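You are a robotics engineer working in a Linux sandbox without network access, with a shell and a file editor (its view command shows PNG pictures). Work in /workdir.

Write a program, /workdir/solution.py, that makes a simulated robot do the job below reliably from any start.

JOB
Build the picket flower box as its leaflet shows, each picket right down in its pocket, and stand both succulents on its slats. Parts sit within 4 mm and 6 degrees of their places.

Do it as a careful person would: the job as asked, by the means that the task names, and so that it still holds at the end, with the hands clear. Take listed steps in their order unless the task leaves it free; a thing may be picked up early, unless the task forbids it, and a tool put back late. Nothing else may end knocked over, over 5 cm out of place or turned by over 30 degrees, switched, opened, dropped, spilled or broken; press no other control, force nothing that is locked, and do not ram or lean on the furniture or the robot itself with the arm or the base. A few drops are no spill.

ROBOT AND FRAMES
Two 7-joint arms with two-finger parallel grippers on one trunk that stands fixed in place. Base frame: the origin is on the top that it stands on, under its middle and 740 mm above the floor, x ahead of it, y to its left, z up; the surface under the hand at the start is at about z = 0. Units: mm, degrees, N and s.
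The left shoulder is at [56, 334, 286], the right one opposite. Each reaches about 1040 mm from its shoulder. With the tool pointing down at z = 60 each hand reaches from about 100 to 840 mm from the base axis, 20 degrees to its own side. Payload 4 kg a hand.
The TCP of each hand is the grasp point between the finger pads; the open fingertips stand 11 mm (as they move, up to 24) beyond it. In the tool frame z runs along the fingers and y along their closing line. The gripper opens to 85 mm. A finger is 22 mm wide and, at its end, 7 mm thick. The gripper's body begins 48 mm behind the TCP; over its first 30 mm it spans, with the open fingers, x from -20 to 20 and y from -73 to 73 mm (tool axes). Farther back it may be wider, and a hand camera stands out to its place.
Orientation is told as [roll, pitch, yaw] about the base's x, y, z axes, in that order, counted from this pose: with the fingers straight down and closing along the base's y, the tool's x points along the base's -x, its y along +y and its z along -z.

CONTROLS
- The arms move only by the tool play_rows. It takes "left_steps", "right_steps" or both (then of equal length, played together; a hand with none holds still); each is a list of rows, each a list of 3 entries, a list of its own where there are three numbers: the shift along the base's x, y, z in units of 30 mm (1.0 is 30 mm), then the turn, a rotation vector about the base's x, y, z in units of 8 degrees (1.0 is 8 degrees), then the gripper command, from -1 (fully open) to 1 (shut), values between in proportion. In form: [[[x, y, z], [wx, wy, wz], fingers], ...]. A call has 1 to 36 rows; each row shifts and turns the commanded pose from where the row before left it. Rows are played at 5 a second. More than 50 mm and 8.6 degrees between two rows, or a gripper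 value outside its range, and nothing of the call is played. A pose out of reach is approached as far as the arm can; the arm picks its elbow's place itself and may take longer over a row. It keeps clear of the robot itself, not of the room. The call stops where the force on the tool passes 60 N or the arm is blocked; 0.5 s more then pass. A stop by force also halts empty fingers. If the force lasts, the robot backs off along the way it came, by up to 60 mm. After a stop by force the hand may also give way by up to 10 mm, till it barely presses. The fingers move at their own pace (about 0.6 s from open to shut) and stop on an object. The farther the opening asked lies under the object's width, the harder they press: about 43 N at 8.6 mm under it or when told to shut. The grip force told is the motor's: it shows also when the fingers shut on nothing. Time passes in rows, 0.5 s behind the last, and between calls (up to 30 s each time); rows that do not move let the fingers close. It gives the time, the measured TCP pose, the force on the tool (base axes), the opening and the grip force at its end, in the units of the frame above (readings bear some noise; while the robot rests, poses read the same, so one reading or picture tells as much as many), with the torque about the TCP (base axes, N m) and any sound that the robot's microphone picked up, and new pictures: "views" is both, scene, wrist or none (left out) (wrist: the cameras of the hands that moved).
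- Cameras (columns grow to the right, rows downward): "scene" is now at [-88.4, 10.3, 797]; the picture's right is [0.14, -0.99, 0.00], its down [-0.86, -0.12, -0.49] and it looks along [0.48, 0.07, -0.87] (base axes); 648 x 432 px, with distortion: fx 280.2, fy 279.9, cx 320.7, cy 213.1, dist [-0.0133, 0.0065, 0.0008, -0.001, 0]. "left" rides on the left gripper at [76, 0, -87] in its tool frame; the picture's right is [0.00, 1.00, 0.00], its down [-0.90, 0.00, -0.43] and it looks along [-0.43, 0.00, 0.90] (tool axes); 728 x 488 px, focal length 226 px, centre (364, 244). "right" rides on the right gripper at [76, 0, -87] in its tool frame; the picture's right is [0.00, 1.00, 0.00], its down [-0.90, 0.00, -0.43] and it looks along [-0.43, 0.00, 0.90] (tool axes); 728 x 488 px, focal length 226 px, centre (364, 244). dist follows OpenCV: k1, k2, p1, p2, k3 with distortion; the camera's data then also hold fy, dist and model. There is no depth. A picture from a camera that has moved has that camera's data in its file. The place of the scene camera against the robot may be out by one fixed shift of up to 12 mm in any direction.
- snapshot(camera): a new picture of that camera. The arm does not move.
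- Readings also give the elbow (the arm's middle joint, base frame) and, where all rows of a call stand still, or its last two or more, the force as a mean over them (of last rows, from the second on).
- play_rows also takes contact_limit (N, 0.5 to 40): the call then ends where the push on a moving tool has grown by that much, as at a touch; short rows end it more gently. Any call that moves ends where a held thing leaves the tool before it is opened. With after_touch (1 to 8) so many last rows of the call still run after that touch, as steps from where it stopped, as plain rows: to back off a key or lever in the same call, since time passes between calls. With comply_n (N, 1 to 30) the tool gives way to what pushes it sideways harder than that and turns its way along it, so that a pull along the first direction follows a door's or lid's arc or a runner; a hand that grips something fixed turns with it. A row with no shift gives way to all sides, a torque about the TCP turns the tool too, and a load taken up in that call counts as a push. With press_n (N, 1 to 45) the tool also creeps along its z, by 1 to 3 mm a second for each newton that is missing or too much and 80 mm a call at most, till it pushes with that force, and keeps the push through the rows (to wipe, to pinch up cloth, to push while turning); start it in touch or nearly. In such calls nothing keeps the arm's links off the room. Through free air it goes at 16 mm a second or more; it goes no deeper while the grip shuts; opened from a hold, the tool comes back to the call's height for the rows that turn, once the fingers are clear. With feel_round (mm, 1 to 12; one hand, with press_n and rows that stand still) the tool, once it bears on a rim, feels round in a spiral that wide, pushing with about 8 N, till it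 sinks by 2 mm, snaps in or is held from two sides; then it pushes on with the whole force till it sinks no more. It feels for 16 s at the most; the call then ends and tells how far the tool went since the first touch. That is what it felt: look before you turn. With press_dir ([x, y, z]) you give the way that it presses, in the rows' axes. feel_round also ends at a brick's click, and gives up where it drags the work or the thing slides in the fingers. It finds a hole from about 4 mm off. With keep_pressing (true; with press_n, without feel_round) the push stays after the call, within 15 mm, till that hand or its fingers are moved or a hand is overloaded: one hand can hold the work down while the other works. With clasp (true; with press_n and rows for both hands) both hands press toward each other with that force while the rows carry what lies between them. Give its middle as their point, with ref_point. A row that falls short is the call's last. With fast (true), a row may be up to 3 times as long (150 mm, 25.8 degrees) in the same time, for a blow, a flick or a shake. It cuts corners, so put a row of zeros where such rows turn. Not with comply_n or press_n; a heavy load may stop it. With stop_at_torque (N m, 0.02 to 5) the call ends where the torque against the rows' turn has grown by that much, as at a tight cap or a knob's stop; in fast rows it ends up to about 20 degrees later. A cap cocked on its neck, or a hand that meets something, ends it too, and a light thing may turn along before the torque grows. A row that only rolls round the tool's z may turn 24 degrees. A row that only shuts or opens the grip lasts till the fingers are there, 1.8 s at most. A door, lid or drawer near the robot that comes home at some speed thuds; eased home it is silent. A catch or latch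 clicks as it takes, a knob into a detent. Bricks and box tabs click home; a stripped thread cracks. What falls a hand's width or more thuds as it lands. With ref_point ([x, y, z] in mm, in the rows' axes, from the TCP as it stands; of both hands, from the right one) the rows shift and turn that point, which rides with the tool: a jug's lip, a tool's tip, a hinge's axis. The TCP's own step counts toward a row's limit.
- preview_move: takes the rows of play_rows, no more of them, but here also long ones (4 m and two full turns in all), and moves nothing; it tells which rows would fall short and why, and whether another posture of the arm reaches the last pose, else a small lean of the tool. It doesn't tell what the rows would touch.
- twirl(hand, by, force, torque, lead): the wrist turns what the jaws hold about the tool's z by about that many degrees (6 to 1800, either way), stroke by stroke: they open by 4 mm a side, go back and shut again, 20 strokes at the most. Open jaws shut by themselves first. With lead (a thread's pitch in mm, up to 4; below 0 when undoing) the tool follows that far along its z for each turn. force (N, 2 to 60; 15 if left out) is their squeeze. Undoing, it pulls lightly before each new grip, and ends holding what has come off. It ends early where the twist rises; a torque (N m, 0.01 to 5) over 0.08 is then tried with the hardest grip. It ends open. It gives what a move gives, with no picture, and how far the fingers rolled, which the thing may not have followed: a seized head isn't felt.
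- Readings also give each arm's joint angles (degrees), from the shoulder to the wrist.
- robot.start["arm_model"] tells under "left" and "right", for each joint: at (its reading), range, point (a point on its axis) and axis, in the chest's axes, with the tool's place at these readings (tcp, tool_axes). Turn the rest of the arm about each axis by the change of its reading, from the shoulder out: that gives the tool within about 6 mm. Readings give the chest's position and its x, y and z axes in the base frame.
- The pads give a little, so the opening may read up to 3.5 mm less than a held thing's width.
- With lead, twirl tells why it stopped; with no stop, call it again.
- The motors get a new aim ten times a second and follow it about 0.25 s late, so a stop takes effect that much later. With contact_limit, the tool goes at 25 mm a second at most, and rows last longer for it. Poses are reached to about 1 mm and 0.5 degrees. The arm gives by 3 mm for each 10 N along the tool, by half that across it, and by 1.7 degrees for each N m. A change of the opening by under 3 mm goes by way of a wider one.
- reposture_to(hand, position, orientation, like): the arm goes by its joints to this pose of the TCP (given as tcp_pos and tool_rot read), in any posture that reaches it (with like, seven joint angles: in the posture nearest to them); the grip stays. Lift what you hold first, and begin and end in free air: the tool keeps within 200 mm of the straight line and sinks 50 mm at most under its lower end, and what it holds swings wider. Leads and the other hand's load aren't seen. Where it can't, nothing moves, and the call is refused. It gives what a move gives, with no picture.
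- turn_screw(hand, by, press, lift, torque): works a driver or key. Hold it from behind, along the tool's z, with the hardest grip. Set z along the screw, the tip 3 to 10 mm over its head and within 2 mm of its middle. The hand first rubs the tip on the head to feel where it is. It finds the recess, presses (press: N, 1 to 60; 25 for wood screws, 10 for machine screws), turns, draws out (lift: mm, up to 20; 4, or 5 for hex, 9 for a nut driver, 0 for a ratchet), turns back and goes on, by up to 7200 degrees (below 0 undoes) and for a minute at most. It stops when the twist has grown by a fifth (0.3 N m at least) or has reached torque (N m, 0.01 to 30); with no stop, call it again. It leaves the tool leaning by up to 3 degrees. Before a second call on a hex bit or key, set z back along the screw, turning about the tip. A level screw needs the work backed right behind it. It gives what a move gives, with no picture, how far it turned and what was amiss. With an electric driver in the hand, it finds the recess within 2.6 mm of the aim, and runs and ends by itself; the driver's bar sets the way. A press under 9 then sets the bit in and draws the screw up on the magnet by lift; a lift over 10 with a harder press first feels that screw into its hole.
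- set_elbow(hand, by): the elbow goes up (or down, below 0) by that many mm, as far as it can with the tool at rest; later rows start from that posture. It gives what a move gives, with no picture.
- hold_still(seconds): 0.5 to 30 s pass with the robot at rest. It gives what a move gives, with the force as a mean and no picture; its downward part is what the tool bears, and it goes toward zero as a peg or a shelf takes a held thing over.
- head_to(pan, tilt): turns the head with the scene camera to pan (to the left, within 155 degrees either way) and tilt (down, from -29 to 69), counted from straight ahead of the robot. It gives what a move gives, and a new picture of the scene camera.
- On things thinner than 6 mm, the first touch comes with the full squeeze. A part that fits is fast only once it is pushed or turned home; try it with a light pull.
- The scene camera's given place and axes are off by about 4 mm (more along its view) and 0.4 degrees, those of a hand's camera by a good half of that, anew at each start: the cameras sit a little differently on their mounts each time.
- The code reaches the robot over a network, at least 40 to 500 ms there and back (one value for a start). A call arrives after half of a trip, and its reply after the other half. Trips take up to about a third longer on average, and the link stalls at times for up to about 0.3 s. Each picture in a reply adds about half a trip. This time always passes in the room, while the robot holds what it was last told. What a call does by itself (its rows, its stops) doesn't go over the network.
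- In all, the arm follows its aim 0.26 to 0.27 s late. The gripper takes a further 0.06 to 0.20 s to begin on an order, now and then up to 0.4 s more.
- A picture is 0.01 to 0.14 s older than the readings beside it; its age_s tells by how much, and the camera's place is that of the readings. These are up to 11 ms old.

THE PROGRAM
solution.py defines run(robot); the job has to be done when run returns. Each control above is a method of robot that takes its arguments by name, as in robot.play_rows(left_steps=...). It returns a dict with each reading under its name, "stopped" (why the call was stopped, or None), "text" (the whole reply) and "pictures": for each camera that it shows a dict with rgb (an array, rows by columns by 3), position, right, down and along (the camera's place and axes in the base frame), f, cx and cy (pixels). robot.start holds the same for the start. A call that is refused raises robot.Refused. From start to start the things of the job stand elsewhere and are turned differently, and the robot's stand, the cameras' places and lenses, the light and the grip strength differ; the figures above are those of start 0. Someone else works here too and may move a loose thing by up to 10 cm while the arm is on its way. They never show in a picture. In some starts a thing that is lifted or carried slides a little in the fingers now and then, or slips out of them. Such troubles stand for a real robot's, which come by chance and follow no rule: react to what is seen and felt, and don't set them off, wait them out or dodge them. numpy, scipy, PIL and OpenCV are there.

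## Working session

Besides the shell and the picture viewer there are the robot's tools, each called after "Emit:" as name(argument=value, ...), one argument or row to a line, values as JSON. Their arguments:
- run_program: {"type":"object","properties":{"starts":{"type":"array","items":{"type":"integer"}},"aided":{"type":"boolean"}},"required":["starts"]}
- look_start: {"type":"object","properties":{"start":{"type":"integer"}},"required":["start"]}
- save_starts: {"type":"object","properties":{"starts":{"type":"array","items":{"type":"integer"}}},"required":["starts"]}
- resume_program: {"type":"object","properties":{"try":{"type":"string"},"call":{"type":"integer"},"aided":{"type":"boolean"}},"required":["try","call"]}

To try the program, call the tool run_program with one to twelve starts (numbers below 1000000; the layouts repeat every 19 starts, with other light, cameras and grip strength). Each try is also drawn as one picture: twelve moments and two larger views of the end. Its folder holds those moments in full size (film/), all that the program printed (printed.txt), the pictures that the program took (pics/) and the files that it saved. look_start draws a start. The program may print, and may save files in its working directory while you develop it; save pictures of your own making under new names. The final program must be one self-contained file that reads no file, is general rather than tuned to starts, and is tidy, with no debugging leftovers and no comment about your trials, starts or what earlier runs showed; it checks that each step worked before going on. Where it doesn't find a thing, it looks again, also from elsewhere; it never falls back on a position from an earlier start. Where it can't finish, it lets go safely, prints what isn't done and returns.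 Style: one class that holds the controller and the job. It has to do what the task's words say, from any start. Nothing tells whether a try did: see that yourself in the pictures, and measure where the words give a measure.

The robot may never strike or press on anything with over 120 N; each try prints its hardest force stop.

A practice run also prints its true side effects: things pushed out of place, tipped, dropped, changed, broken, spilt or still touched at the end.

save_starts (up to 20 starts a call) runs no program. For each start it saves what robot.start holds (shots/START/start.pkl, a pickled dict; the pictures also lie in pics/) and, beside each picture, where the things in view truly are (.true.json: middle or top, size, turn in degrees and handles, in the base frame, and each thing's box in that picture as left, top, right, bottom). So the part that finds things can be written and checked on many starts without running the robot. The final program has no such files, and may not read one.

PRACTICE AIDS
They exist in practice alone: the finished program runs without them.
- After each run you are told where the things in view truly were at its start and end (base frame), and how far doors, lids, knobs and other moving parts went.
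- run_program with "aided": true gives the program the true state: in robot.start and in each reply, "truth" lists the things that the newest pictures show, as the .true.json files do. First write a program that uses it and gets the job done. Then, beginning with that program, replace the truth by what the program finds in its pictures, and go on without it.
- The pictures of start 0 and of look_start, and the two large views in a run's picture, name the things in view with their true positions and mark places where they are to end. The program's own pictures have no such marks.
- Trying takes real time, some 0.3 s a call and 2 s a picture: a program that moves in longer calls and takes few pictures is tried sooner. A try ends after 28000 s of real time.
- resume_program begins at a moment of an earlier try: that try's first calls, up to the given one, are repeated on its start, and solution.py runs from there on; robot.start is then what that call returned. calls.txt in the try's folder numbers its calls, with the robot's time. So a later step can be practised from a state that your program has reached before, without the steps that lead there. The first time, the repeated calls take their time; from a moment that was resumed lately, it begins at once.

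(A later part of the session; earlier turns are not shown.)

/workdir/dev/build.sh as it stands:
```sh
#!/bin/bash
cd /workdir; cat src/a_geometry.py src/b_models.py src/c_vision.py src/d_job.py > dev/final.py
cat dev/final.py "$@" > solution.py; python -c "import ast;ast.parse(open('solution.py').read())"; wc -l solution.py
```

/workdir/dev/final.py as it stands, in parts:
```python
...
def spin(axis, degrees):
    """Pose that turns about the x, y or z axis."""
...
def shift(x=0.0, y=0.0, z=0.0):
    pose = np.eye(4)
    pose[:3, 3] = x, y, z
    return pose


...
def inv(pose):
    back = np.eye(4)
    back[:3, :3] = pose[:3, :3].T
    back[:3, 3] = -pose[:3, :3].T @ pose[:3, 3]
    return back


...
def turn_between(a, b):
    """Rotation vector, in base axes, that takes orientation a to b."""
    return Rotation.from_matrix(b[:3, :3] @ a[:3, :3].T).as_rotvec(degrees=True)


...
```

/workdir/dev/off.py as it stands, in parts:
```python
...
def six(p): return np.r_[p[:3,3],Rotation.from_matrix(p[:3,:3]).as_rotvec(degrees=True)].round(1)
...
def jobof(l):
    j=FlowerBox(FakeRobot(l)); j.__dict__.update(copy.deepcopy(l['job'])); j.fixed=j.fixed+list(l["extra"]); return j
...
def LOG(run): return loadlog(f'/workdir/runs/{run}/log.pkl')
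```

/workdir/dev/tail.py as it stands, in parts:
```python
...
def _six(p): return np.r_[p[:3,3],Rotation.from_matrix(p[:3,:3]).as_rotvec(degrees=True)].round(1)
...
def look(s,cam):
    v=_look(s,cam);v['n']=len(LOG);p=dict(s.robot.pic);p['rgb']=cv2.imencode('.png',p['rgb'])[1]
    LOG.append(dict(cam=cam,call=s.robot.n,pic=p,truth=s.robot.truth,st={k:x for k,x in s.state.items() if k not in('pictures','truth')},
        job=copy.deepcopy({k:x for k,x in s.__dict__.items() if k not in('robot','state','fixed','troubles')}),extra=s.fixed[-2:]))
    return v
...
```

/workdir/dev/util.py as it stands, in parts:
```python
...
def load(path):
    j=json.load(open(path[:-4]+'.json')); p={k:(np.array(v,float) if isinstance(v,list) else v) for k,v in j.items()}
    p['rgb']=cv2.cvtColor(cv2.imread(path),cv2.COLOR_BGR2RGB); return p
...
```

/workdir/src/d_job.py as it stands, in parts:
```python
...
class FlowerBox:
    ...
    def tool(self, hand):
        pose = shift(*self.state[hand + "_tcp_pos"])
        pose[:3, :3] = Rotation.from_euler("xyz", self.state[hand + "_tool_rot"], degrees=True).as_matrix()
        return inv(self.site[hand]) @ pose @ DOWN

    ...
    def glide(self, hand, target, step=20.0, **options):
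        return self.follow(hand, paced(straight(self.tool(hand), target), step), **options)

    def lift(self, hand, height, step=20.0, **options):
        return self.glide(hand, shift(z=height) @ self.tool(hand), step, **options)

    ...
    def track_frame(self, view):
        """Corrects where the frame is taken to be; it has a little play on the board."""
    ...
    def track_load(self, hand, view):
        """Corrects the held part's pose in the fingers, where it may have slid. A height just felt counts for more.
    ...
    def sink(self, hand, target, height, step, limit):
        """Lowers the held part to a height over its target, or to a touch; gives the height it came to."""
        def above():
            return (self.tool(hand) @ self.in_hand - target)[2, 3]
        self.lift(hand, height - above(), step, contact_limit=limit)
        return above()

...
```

```bash
cd /workdir && cat src/c_vision.py | sed -n 1,215p
```

```text
# ---------------------------------------------------------------- pictures

EDGE_CONTRAST = 0.012
HUE_GAIN = 3.0  # the added weight of a change of hue against one of brightness
# Log ratios of red and of blue to green, against the frame's wood; their tolerance; the least brightness.
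COLOURS = {"green": (-0.48, -0.10, 0.15, -1.5), "pine": (-0.02, 0.0, 0.065, -0.7),
           "slat": (-0.06, 0.055, 0.06, -0.6), "white": (-0.15, 0.18, 0.075, -0.15),
           "clay": (0.31, 0.0, 0.15, -1.5)}


def make_view(picture, screens=()):
    """A picture with its camera; screens are solids of the robot that stand in its way."""
    pose = shift(*picture["position"])
    pose[:3, :3] = Rotation.from_matrix(
        np.array([picture["right"], picture["down"], picture["along"]], float).T).as_matrix()
    return {"given": pose, "pose": pose, "screens": list(screens),
            "focal": np.array([picture["f"], picture.get("fy", picture["f"])], float),
            "centre": np.array([picture["cx"], picture["cy"]], float),
            "radial": np.array(picture.get("dist", (0, 0))[:2], float),
            "image": np.sqrt(np.asarray(picture["rgb"], np.float32) / 255)}


def project(view, points):
    """Pixels of points, and their depths; the depth is infinite where they miss the picture."""
    local = moved(inv(view["pose"]), points)
    depth = local[..., 2]
    flat = local[..., :2] / np.maximum(depth, 1.0)[..., None]
    squared = np.minimum((flat ** 2).sum(-1, keepdims=True), 4.0)
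    pixels = flat * (1 + squared * (view["radial"][0] + squared * view["radial"][1])) * view["focal"] \
        + view["centre"]
    height, width = view["image"].shape[:2]
    inside = (depth > 20) & ((pixels > 4) & (pixels < (width - 5, height - 5))).all(-1)
    return pixels, np.where(inside, depth, np.inf)


def showing(edges, eyes):
    """Which edge points form a visible crease or the outline, for eyes in the thing's frame."""
    a, b = (eyes @ edges[:, k:k + 3].T + edges[:, k + 3] for k in (6, 10))
    steep = 0.06 * np.linalg.norm(eyes, axis=-1, keepdims=True)
    sharp = (edges[:, 6:9] * edges[:, 10:13]).sum(1) < 0.8
    return ((a > 0) != (b > 0)) | ((a > steep) & (b > steep) & sharp)


def on_outline(edges, eyes):
    """Which edge points lie on the outline, for eyes in the thing's frame."""
    return (eyes @ edges[:, 6:9].T + edges[:, 9] > 0) != (eyes @ edges[:, 10:13].T + edges[:, 13] > 0)


def visible_edges(view, thing, pose, others):
    """Indices of the thing's edge points that the camera can see."""
    eye = moved(inv(pose), view["pose"][:3, 3])
    index = np.flatnonzero(showing(thing["edges"], eye))
    index = index[first_hit(eye, thing["edges"][index, :3] - eye, thing["bodies"], -0.4) > 1]
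    points, eye = moved(pose, thing["edges"][index, :3]), view["pose"][:3, 3]
    return index[np.isfinite(project(view, points)[1]) & (first_hit(eye, points - eye, others, -0.3) > 1)
                 & (first_hit(eye, points - eye, view["screens"], 1.0) > 1)]


def match_edges(view, points, tangents, reach):
    """Pixel offsets, along the normals, from model edges to the picture's nearest clear edges."""
    pixels = project(view, points)[0]
    ahead = project(view, points + tangents)[0] - pixels
    ahead /= np.linalg.norm(ahead, axis=1, keepdims=True) + 1e-9
    normals = ahead[:, ::-1] * (-1, 1)
    steps = np.arange(-reach - 1.5, reach + 1.51, 0.25)
    profile = 0
    for sideways in (-1.2, 0.0, 1.2):
        grid = (pixels[:, None] + steps[:, None] * normals[:, None] + sideways * ahead[:, None]).astype(np.float32)
        profile = profile + cv2.remap(view["image"], grid, None, cv2.INTER_CUBIC, borderMode=cv2.BORDER_REPLICATE)
    slope = np.linalg.norm(gaussian_filter1d(profile, 2.4, axis=1, order=1), axis=2) * 4 / 3
    peak = (slope >= np.roll(slope, 1, 1)) & (slope > np.roll(slope, -1, 1)) & (np.abs(steps) <= reach)
    merit = np.where(peak & (slope > EDGE_CONTRAST), slope * np.exp(-0.5 * (steps / (0.6 * reach)) ** 2), 0)
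    best, rows = merit.argmax(1).clip(1, len(steps) - 2), np.arange(len(points))
    a, b, c = (slope[rows, best + k] for k in (-1, 0, 1))
    offsets = steps[best] + 0.125 * (a - c) / np.minimum(a - 2 * b + c, -1e-9)
    return np.where(merit.max(1) > 0, offsets, np.nan), normals


def fit(thing, pose, views, others, spread, axes=np.eye(4), reaches=(5, 3, 2, 1.5, 1.5), camera_spread=None):
    """Moves the thing's model onto the pictures' edges.

    spread holds the likely errors of the pose: three shifts and three turns, in the given axes.
    With camera_spread the mount of the camera that took all the views is corrected as well.
    Returns the pose, the share of visible edge points that match, and how many full views they make.
    """
    scale = np.r_[spread, np.zeros(6) if camera_spread is None else camera_spread]
    total, support, seen = np.zeros(12), 0.0, 0.0
    for reach in reaches:
        slopes, errors, count = [], [], 0
        for view in views:
            edges = thing["edges"][visible_edges(view, thing, pose, others)]
            count += len(edges)
            if len(edges) < 3:
                continue
            points = moved(pose, edges[:, :3])
            offsets, normals = match_edges(view, points, edges[:, 3:6] @ pose[:3, :3].T, reach)
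            good = np.isfinite(offsets)
            points, normals = points[good], normals[good] * view["focal"]
            local = moved(inv(view["pose"]), points)
            pull = np.c_[normals, -(normals * local[:, :2]).sum(1) / local[:, 2]] / local[:, 2:]
            world = pull @ view["pose"][:3, :3].T
            slopes.append(np.c_[world @ axes[:3, :3], np.radians(np.cross(points - pose[:3, 3], world)) @ axes[:3, :3],
                                -pull, np.radians(np.cross(pull, local))] * scale)
            errors.append(offsets[good])
        if not errors:
            return pose, 0.0, 0.0
        slopes, errors, step = np.vstack(slopes), np.concatenate(errors), np.zeros(12)
        for _ in range(5):
            weights = 1 / (1 + ((errors - slopes @ step) / (0.3 * reach)) ** 2)
            weighted = slopes.T * weights * 0.5
            step = np.linalg.solve(weighted @ slopes + np.eye(12), weighted @ errors - total)
        total += step
        change = step * scale
        pose = placed(nudge(np.r_[0, 0, 0, axes[:3, :3] @ change[3:6]]) @ pose, pose[:3, 3] + axes[:3, :3] @ change[:3])
        for view in views:
            view["pose"] = view["pose"] @ nudge(change[6:])
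        support = (np.abs(errors - slopes @ step) < 1.0).sum() / count
        seen = count / max(showing(thing["edges"], moved(inv(pose), v["pose"][:3, 3])).sum() for v in views)
    return pose, float(support), float(seen)


def skin_colours(view, thing, pose, others):
    """Log colours of the thing's faces where the camera can see them."""
    eye = view["pose"][:3, 3]
    local = moved(inv(pose), eye)
    skin = thing["skin"][thing["skin"][:, 3:6] @ local + thing["skin"][:, 6] > 0.15 * np.linalg.norm(local)]
    points = moved(pose, skin[:, :3])
    pixels, depth = project(view, points)
    u, v = np.round(pixels[np.isfinite(depth) & (first_hit(eye, points - eye, [*others, *view["screens"]], 1.0) > 1)]
                    ).astype(int).T
    return log_colours(view)[v, u]


def log_colours(view):
    if "logs" not in view:
        logs = 2 * np.log(cv2.GaussianBlur(view["image"], (0, 0), 0.8) + 0.01)
        view["logs"] = np.dstack([logs[..., 0] - logs[..., 1], logs[..., 2] - logs[..., 1], logs[..., 1]])
    return view["logs"]


def likeness(view, logs, colour):
    """How well log colours agree with a named colour, from 0 to 1. What is overexposed passes for white."""
    red, blue, tolerance, floor = COLOURS[colour]
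    blank = (logs[..., 2] > -0.03) & (logs[..., 1] > -0.08) & (colour == "white")
    logs = logs - view["wood"]
    off = ((logs[..., 0] - red) ** 2 + (logs[..., 1] - blue) ** 2) / tolerance ** 2
    return np.maximum(blank, np.clip(1.5 - 0.6 * off, 0, 1) * np.clip(1 + 5 * (logs[..., 2] - floor), 0, 1))


def match(kind, pose, spread, views, others):
    """Fits a part to views. Gives its pose, the share of its edges that match, and how well its colour does."""
    thing = MODELS[kind]
    pose, support, seen = fit(thing, pose, views, others, spread, reaches=(4, 3, 2, 1.5))
    tints = np.concatenate([likeness(view, skin_colours(view, thing, pose, others), thing["colour"]) for view in views])
    return pose, support * (seen > 0.2), tints.mean() if len(tints) > 10 else 1.0


def rim_contrast(view, pose):
    """How much more like clay the picture is on the rim of a pot at a pose than just outside it."""
    eye, angles, means = view["pose"][:3, 3], np.arange(48) * np.pi / 24, []
    for radius in (POT_RADIUS - 1.6, POT_RADIUS + 2.4):
        points = moved(pose, np.c_[radius * np.cos(angles), radius * np.sin(angles), np.full(48, POT_HEIGHT)])
        pixels, depth = project(view, points)
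        seen = np.isfinite(depth) & (first_hit(eye, points - eye, view["screens"], 1.0) > 1) \
            & (first_hit(eye, points - eye, solids_of("pot", pose)[:2], -0.5) > 1)
        u, v = np.round(pixels[seen]).astype(int).T
        means.append(likeness(view, log_colours(view)[v, u], "clay").mean() if seen.sum() > 3 else 0.0)
    return means[0] - means[1]


def edge_runs(view):
    """For eight directions, how clearly an edge runs that way near each pixel."""
    if "runs" not in view:
        smooth = cv2.GaussianBlur(view["image"], (0, 0), 0.7)
        du, dv = (cv2.Sobel(smooth, cv2.CV_32F, k, 1 - k, scale=1 / 8) for k in (1, 0))
        slopes = [np.linalg.norm(dv * float(np.cos(angle)) - du * float(np.sin(angle)), axis=2)
                  for angle in np.arange(8) * np.pi / 8]
        runs = [np.clip((slopes[k] - 1.5 * slopes[k - 4]) / (2 * EDGE_CONTRAST) - 0.15, 0, 1) for k in range(8)]
        view["runs"] = np.array([(cv2.GaussianBlur(run, (0, 0), 1.3) * 1.3).clip(0, 1) for run in runs], np.float16)
    return view["runs"]


def depth_map(view, bodies):
    """For every fourth pixel, the depth of the nearest solid and its number."""
    height, width = view["image"].shape[:2]
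    flat = (np.dstack(np.meshgrid(np.arange(1.5, width + 2, 4), np.arange(1.5, height + 2, 4)))
            - view["centre"]) / view["focal"]
    rays = np.dstack([flat, np.ones(flat.shape[:2])]).reshape(-1, 3) @ view["pose"][:3, :3].T
    layers = np.array([first_hit(view["pose"][:3, 3], rays, solids).reshape(flat.shape[:2])
                       for solids in (view["screens"], *([body] for body in bodies))])
    return layers.min(0), layers.argmin(0)


def sample(view, depths, points):
    """Pixels of points, their whole columns and rows, and which of them no known solid hides."""
    pixels, depth = project(view, points)
    u, v = np.moveaxis(np.where(np.isfinite(depth)[..., None], pixels + 0.5, 0).astype(int), -1, 0)
    return pixels, u, v, np.isfinite(depth) & (depth < depths[v // 4, u // 4] + 8)


def direction(step):
    """Which of the eight directions of edge_runs a step in the picture takes."""
    return np.round(np.arctan2(step[..., 1], step[..., 0]) * 8 / np.pi).astype(int) % 8


def known_runs(view, depths, bodies):
    """For eight directions, the pixels near which an edge of the solids runs that way."""
    marks = np.zeros(edge_runs(view).shape, np.uint8)
    if bodies:
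        points, tangents = (np.vstack([body[key] for body in bodies]) for key in ("points", "tangents"))
        pixels, u, v, seen = sample(view, depths, points + np.arange(-4, 5, 2)[:, None, None] * tangents)
        way = np.broadcast_to(direction(pixels[3] - pixels[1]), u.shape)
        marks[way[seen], v[seen], u[seen]] = 1
    return np.array([cv2.dilate(mark, np.ones((3, 3))) for mark in marks]) > 0
```

```bash
cd /workdir && cat dev/mkresume.py; cat dev/ed.py; cat dev/res.py | cut -c1-200 | tail -12; python - <<'E'
exec(open('/workdir/dev/off.py').read())
L=LOG('028_start129')
for i in range(9,22):
    l=L[i]; j=jobof(l)
    if l['cam']=='scene': print(i,'scene');continue
    print(i,l['call'],l['cam'],six(j.site[l['cam']]),l['st'][l['cam']+'_tool_rot'],l['st'][l['cam']+'_tcp_pos'],bool(j.held))
E
```

```text
# mkresume.py RUN LOGINDEX 'script body' -> dev/res.py
exec(open('/workdir/dev/off.py').read())
import base64,zlib
l=LOG(sys.argv[1])[int(sys.argv[2])]
blob=base64.b64encode(zlib.compress(pickle.dumps((l['job'],l['extra'],l['st'])))).decode()
print('call',l['call'])
open('/workdir/dev/res.py','w').write('''
import base64,zlib
def SCRIPT(job):
    d,extra,st=pickle.loads(zlib.decompress(base64.b64decode("%s")))
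    job.__dict__.update(d); job.fixed=job.fixed+list(extra); job.state=job.robot.hold_still(seconds=0.5)
    %s
'''%(blob,sys.argv[3]))
def rep(path,*pairs):
    s=open('/workdir/src/'+path).read()
    for a,b in zip(pairs[::2],pairs[1::2]):
        assert s.count(a)==1,(s.count(a),a)
        s=s.replace(a,b)
    open('/workdir/src/'+path,'w').write(s)
def cut(path,a,b,new):
    s=open('/workdir/src/'+path).read();i=s.index(a);k=s.index(b,i) if b else len(s)
    open('/workdir/src/'+path,'w').write(s[:i]+new+s[k:])

import base64,zlib
def SCRIPT(job):
    d,extra,st=pickle.loads(zlib.decompress(base64.b64decode("eJztnQdcU1f7xxFB3Ns6ahVXxYUsQZR6Iw4qiuIEqgIBAgkjCRAEtBbcK64atXZoHHXVqi9aJ3qvG2vVap11FLWOunDvV/9PbnIScu5zLX2plvpP/HwI53ufnPuc5/zOc557E0m2w+
    job.__dict__.update(d); job.fixed=job.fixed+list(extra); job.state=job.robot.hold_still(seconds=0.5)
    [s.update(rest=s["pose"]) for s in job.seats]; job.fill(job.seats[1]); job.park()
9 scene
10 41 right [ 266.4 -100.1    0.     0.     0.    -0.1] [-0.1, 0.0, -179.9] [282.2, 184.8, 65.2] False
11 48 right [ 266.4 -100.1    0.     0.     0.    -0.1] [-0.3, -0.2, -90.4] [289.2, -55.4, 123.0] True
12 57 right [ 266.3 -100.3    0.     0.     0.    -0.1] [0.1, -0.3, -90.0] [290.5, -54.9, 124.3] True
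13 70 right [ 266.3 -100.3    0.     0.     0.    -0.1] [0.2, -0.9, -89.8] [290.2, -53.8, 124.7] True
14 82 right [ 266.4 -100.8    0.     0.     0.    -0.1] [0.3, -3.0, -90.1] [289.3, -143.7, 123.7] True
15 94 right [ 266.5 -100.9    0.     0.     0.    -0.1] [-0.2, -3.0, -90.0] [288.9, -144.4, 122.3] True
16 106 right [ 266.5 -101.     0.     0.     0.    -0.1] [0.2, -3.2, -89.5] [288.8, -144.0, 123.3] True
17 118 right [ 266.4 -101.     0.     0.     0.    -0.1] [-0.3, -3.2, -89.9] [289.7, -143.4, 124.4] True
18 130 right [ 266.4 -101.1    0.     0.     0.    -0.1] [0.2, -3.3, -89.9] [289.9, -143.9, 123.4] True
19 145 right [ 266.5 -101.1    0.     0.     0.    -0.2] [-0.1, -3.1, -89.8] [289.3, -142.9, 123.5] True
20 159 right [ 266.6 -101.1    0.     0.     0.    -0.1] [0.1, 0.2, -179.6] [206.9, -101.2, 269.3] False
21 162 right [ 266.8 -101.     0.     0.     0.    -0.1] [0.1, -12.3, 0.1] [279.2, 244.3, 68.7] False
```

```bash
cd /workdir && ls shots/3/ shots/3/pics; python -c "
import json,glob
d=json.load(open(sorted(glob.glob('shots/3/pics/*scene*.true.json'))[0]))
for t in (d if isinstance(d,list) else d.get('things',d)): print(t)
" | cut -c1-260
```

```text
shots/3/:
pics
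start.pkl

shots/3/pics:
000_left.json
000_left.png
000_left.true.json
000_right.json
000_right.png
000_right.true.json
000_scene.json
000_scene.png
000_scene.true.json
{'name': 'pot slat', 'centre': [280.0, 345.0, 19.0], 'size': [175.0, 28.0, 14.0], 'yaw': 0.0, 'tilt': 0, 'foot_top_z': [12.0, 26.0], 'box': [192, 213, 213, 268]}
{'name': 'potted succulent', 'centre': [207.0, -341.0, 48.0], 'size': [57.0, 57.0, 71.0], 'yaw': -111.0, 'tilt': 0, 'foot_top_z': [12.0, 83.0], 'box': [429, 245, 453, 268]}
{'name': 'pot slat', 'centre': [280.0, 285.0, 19.0], 'size': [175.0, 28.0, 14.0], 'yaw': 0.0, 'tilt': 0, 'foot_top_z': [12.0, 26.0], 'box': [213, 213, 232, 268]}
{'name': 'potted succulent', 'centre': [381.0, -308.0, 48.0], 'size': [57.0, 57.0, 71.0], 'yaw': -95.0, 'tilt': 0, 'foot_top_z': [12.0, 83.0], 'box': [407, 194, 429, 216]}
{'name': 'tall green picket', 'centre': [426.0, 205.0, 97.0], 'size': [50.0, 12.0, 170.0], 'yaw': -90.0, 'tilt': 0, 'foot_top_z': [12.0, 182.0], 'box': [236, 165, 262, 197]}
{'name': 'tall green picket', 'centre': [426.0, -205.0, 97.0], 'size': [50.0, 12.0, 170.0], 'yaw': -90.0, 'tilt': 0, 'foot_top_z': [12.0, 182.0], 'box': [374, 164, 398, 196]}
{'name': 'bare pine picket', 'centre': [368.0, 205.0, 83.0], 'size': [50.0, 12.0, 142.0], 'yaw': -90.0, 'tilt': 0, 'foot_top_z': [12.0, 154.0], 'box': [236, 188, 260, 212]}
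{'name': 'bare pine picket', 'centre': [368.0, -205.0, 83.0], 'size': [50.0, 12.0, 142.0], 'yaw': -90.0, 'tilt': 0, 'foot_top_z': [12.0, 154.0], 'box': [376, 187, 399, 212]}
{'name': 'bare pine picket', 'centre': [252.0, 205.0, 83.0], 'size': [50.0, 12.0, 142.0], 'yaw': -90.0, 'tilt': 0, 'foot_top_z': [12.0, 154.0], 'box': [231, 225, 257, 247]}
{'name': 'bare pine picket', 'centre': [310.0, -205.0, 83.0], 'size': [50.0, 12.0, 142.0], 'yaw': -90.0, 'tilt': 0, 'foot_top_z': [12.0, 154.0], 'box': [377, 205, 402, 229]}
{'name': 'short white picket', 'centre': [194.0, 205.0, 70.0], 'size': [50.0, 12.0, 116.0], 'yaw': -90.0, 'tilt': 0, 'foot_top_z': [12.0, 128.0], 'box': [230, 250, 254, 267]}
{'name': 'short white picket', 'centre': [310.0, 205.0, 70.0], 'size': [50.0, 12.0, 116.0], 'yaw': -90.0, 'tilt': 0, 'foot_top_z': [12.0, 128.0], 'box': [235, 211, 258, 229]}
{'name': 'short white picket', 'centre': [194.0, -205.0, 70.0], 'size': [50.0, 12.0, 116.0], 'yaw': -90.0, 'tilt': 0, 'foot_top_z': [12.0, 128.0], 'box': [382, 248, 407, 265]}
{'name': 'short white picket', 'centre': [252.0, -205.0, 70.0], 'size': [50.0, 12.0, 116.0], 'yaw': -90.0, 'tilt': 0, 'foot_top_z': [12.0, 128.0], 'box': [380, 229, 403, 247]}
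{'name': 'flower box leaflet', 'centre': [591.0, -28.0, 133.0], 'size': [420.0, 193.0, 265.0], 'yaw': -87.0, 'tilt': 0, 'foot_top_z': [0.0, 265.0], 'box': [256, 85, 398, 186]}
{'name': 'picket board', 'centre': [310.0, 0.0, 19.0], 'size': [760.0, 320.0, 38.0], 'yaw': -90.0, 'tilt': 0, 'foot_top_z': [0.0, 38.0], 'box': [183, 187, 453, 284]}
```

```bash
cd /workdir && cat > dev/exp1.txt <<'E'
hand='right'; place=job.seats[0]; target=place['pose']
    v=job.look(hand); job.track_load(hand,v); job.track_frame(v)
    def rel():
        return _six(inv(target)@job.tool(hand)@job.in_hand)
    def fine(t):
        for _ in range(4):
            job.glide(hand,t,10.0)
            if np.abs(turn_between(job.tool(hand),t)).max()<0.25 and np.abs((job.tool(hand)-t)[:2,3]).max()<0.3: break
    for yaw in (0,-0.7,0.7,1.4):
        row=[]
        for x in (-1.6,-0.8,0,0.8,1.6):
            t=shift(x,0,11)@target@spin('z',yaw)@inv(job.in_hand)
            fine(t); a=rel()
            h=job.sink(hand,target,5.0,1.2,3); b=rel()
            print('want x %.1f yaw %.1f'%(x,yaw),'aim',a,'end',b,'T',job.state[hand+'_torque'],bool(job.state['stopped']))
            job.lift(hand,6,5.0)
E
python dev/mkresume.py 028_start129 11 "$(cat dev/exp1.txt)" && dev/build.sh dev/tail.py dev/res.py
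```

```text
call 48
1987 solution.py
```

Emit:
resume_program(
  try="028_start129",
  call=48,
)

```text
start 129: the program ran to its end; ended at 334 s after 109 calls; force stops 0; side effects: sill slat2 is still touched; picture: runs/029_start129/film.png
truly, at the start (base frame, mm): pot slat middle [280.0, 245.0, 19.0], turned 0.0 degrees; potted succulent middle [188.0, -406.0, 48.0], turned 99.0 degrees; pot slat middle [280.0, 185.0, 19.0], turned 0.0 degrees; potted succulent middle [367.0, -372.0, 48.0], turned 180.0 degrees; tall green picket middle [426.0, 105.0, 97.0], turned -90.0 degrees; tall green picket middle [426.0, -305.0, 97.0], turned -90.0 degrees; bare pine picket middle [368.0, 105.0, 83.0], turned -90.0 degrees; bare pine picket middle [368.0, -305.0, 83.0], turned -90.0 degrees; bare pine picket middle [252.0, 105.0, 83.0], turned -90.0 degrees; bare pine picket middle [310.0, -305.0, 83.0], turned -90.0 degrees; short white picket middle [194.0, 105.0, 70.0], turned -90.0 degrees; short white picket middle [310.0, 105.0, 70.0], turned -90.0 degrees; short white picket middle [194.0, -305.0, 70.0], turned -90.0 degrees; short white picket middle [252.0, -305.0, 70.0], turned -90.0 degrees; flower box leaflet middle [591.0, -127.0, 133.0], turned -89.0 degrees; flower box frame middle [265.0, -100.0, 43.0], turned -90.0 degrees
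truly, at the end (base frame, mm): pot slat middle [280.0, 245.0, 19.0], turned 0.0 degrees; potted succulent middle [188.0, -406.0, 48.0], turned 99.0 degrees; pot slat middle [291.0, -101.0, 86.0], turned 91.0 degrees; potted succulent middle [367.0, -372.0, 48.0], turned 180.0 degrees; tall green picket middle [426.0, 105.0, 97.0], turned -90.0 degrees; tall green picket middle [426.0, -305.0, 97.0], turned -90.0 degrees; bare pine picket middle [368.0, 105.0, 83.0], turned -90.0 degrees; bare pine picket middle [368.0, -305.0, 83.0], turned -90.0 degrees; bare pine picket middle [252.0, 105.0, 83.0], turned -90.0 degrees; bare pine picket middle [310.0, -305.0, 83.0], turned -90.0 degrees; short white picket middle [194.0, 105.0, 70.0], turned -90.0 degrees; short white picket middle [310.0, 105.0, 70.0], turned -90.0 degrees; short white picket middle [194.0, -305.0, 70.0], turned -90.0 degrees; short white picket middle [252.0, -305.0, 70.0], turned -90.0 degrees; flower box frame middle [265.0, -100.0, 43.0], turned -90.0 degrees; picket board middle [310.0, -100.0, 19.0], turned -90.0 degrees
want x -1.6 yaw 0.0 aim [-0.3  1.3 10.7 -0.2  0.1  0.1] end [-0.1  1.8  4.6 -0.2  0.1  0.1] T [0.0, 0.02, -0.01] False
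want x -0.8 yaw 0.0 aim [-0.7  0.9 10.6  0.3  0.1  0.1] end [-1.1  1.9  6.5  0.3 -0.   0.2] T [-0.16, -0.02, -0.01] False
want x 0.0 yaw 0.0 aim [ 0.7 -0.5 10.5 -0.2  0.2 -0.3] end [ 0.8 -0.6  8.2 -0.2 -0.2 -0.3] T [-0.04, -0.01, 0.0] True
want x 0.8 yaw 0.0 aim [-0.  -0.9 11.5 -0.2  0.4  0.2] end [-0.5 -1.9  8.  -0.3  0.1  0.2] T [0.05, 0.02, -0.05] True
want x 1.6 yaw 0.0 aim [ 0.2 -1.8 11.3 -0.   0.3 -0.1] end [ 0.9 -1.1  8.2 -0.   0.2 -0. ] T [0.11, -0.03, -0.01] True
want x -1.6 yaw -0.7 aim [ 0.2  1.7 10.8 -0.1  0.3 -1.1] end [ 0.3  1.5  8.3  0.   0.3 -1.1] T [-0.02, 0.01, 0.02] True
want x -0.8 yaw -0.7 aim [ 0.3  0.7 11.4  0.   0.3 -0.6] end [ 0.5  0.4  4.6 -0.1 -0.  -0.6] T [0.21, -0.03, 0.01] False
want x 0.0 yaw -0.7 aim [-0.2  0.2 11.1 -0.1 -0.  -0.8] end [ 0.1  0.1  5.4 -0.1 -0.  -0.8] T [-0.03, 0.03, 0.0] False
want x 0.8 yaw -0.7 aim [-0.3 -1.2 11.1  0.1  0.1 -0.7] end [ 0.8 -0.7  5.2 -0.  -0.  -0.5] T [-0.01, 0.02, -0.03] False
want x 1.6 yaw -0.7 aim [ 0.1 -1.2 11.2  0.2 -0.1 -0.8] end [-0.2 -1.5  5.3  0.1  0.1 -0.8] T [-0.05, 0.12, -0.18] False
want x -1.6 yaw 0.7 aim [ 0.6  2.6 11.   0.1 -0.2  0.9] end [ 0.6  2.1  4.8  0.1 -0.2  0.9] T [-0.02, 0.02, 0.0] False
want x -0.8 yaw 0.7 aim [ 0.1  0.4 11.4  0.2 -0.1  0.6] end [ 0.1  1.1  5.6  0.1 -0.1  0.9] T [0.0, -0.01, -0.02] False
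want x 0.0 yaw 0.7 aim [-0.  -0.2 11.1  0.1  0.2  0.8] end [0.  0.3 4.7 0.1 0.3 0.8] T [-0.2, -0.04, 0.04] False
want x 0.8 yaw 0.7 aim [-0.1 -0.5 11.3  0.1 -0.1  0.8] end [-1.3 -0.3  5.   0.1  0.1  0.8] T [-0.06, -0.01, 0.03] False
want x 1.6 yaw 0.7 aim [ 0.3 -1.6 11.8  0.1 -0.1  0.3] end [-0.7 -1.8  7.5  0.  -0.4  0.3] T [0.0, 0.03, 0.0] True
want x -1.6 yaw 1.4 aim [ 0.   1.5 10.4 -0.   0.1  1.5] end [-0.   1.8  7.4  0.  -0.2  1.5] T [0.03, 0.0, -0.03] True
want x -0.8 yaw 1.4 aim [-0.1 -0.4 10.9  0.  -0.2  1.5] end [ 0.2  1.1  7.4  0.1 -0.2  1.6] T [-0.03, 0.03, -0.02] True
want x 0.0 yaw 1.4 aim [-0.1 -0.5 11.5 -0.2 -0.1  1.2] end [-0.3 -0.1  4.9 -0.2  0.3  1.3] T [-0.18, -0.05, 0.01] False
want x 0.8 yaw 1.4 aim [-0.3 -0.2 11.7  0.  -0.   1.5] end [ 0.1  0.1  4.9 -0.   0.3  1.5] T [-0.14, -0.04, -0.02] False
want x 1.6 yaw 1.4 aim [ 0.2 -1.9 11.3  0.  -0.   1.5] end [-0.7 -2.1  7.  -0.1 -0.   1.2] T [-0.11, -0.01, 0.04] True

calls 109 clock 333.5 probes 1
```

```bash
cd /workdir && diff -r src dev/src_v3 && dev/build.sh dev/tail.py && df -h /workdir | tail -1
```

```text
1966 solution.py
/dev/vda        252G  8.8G   73G  11% /
```

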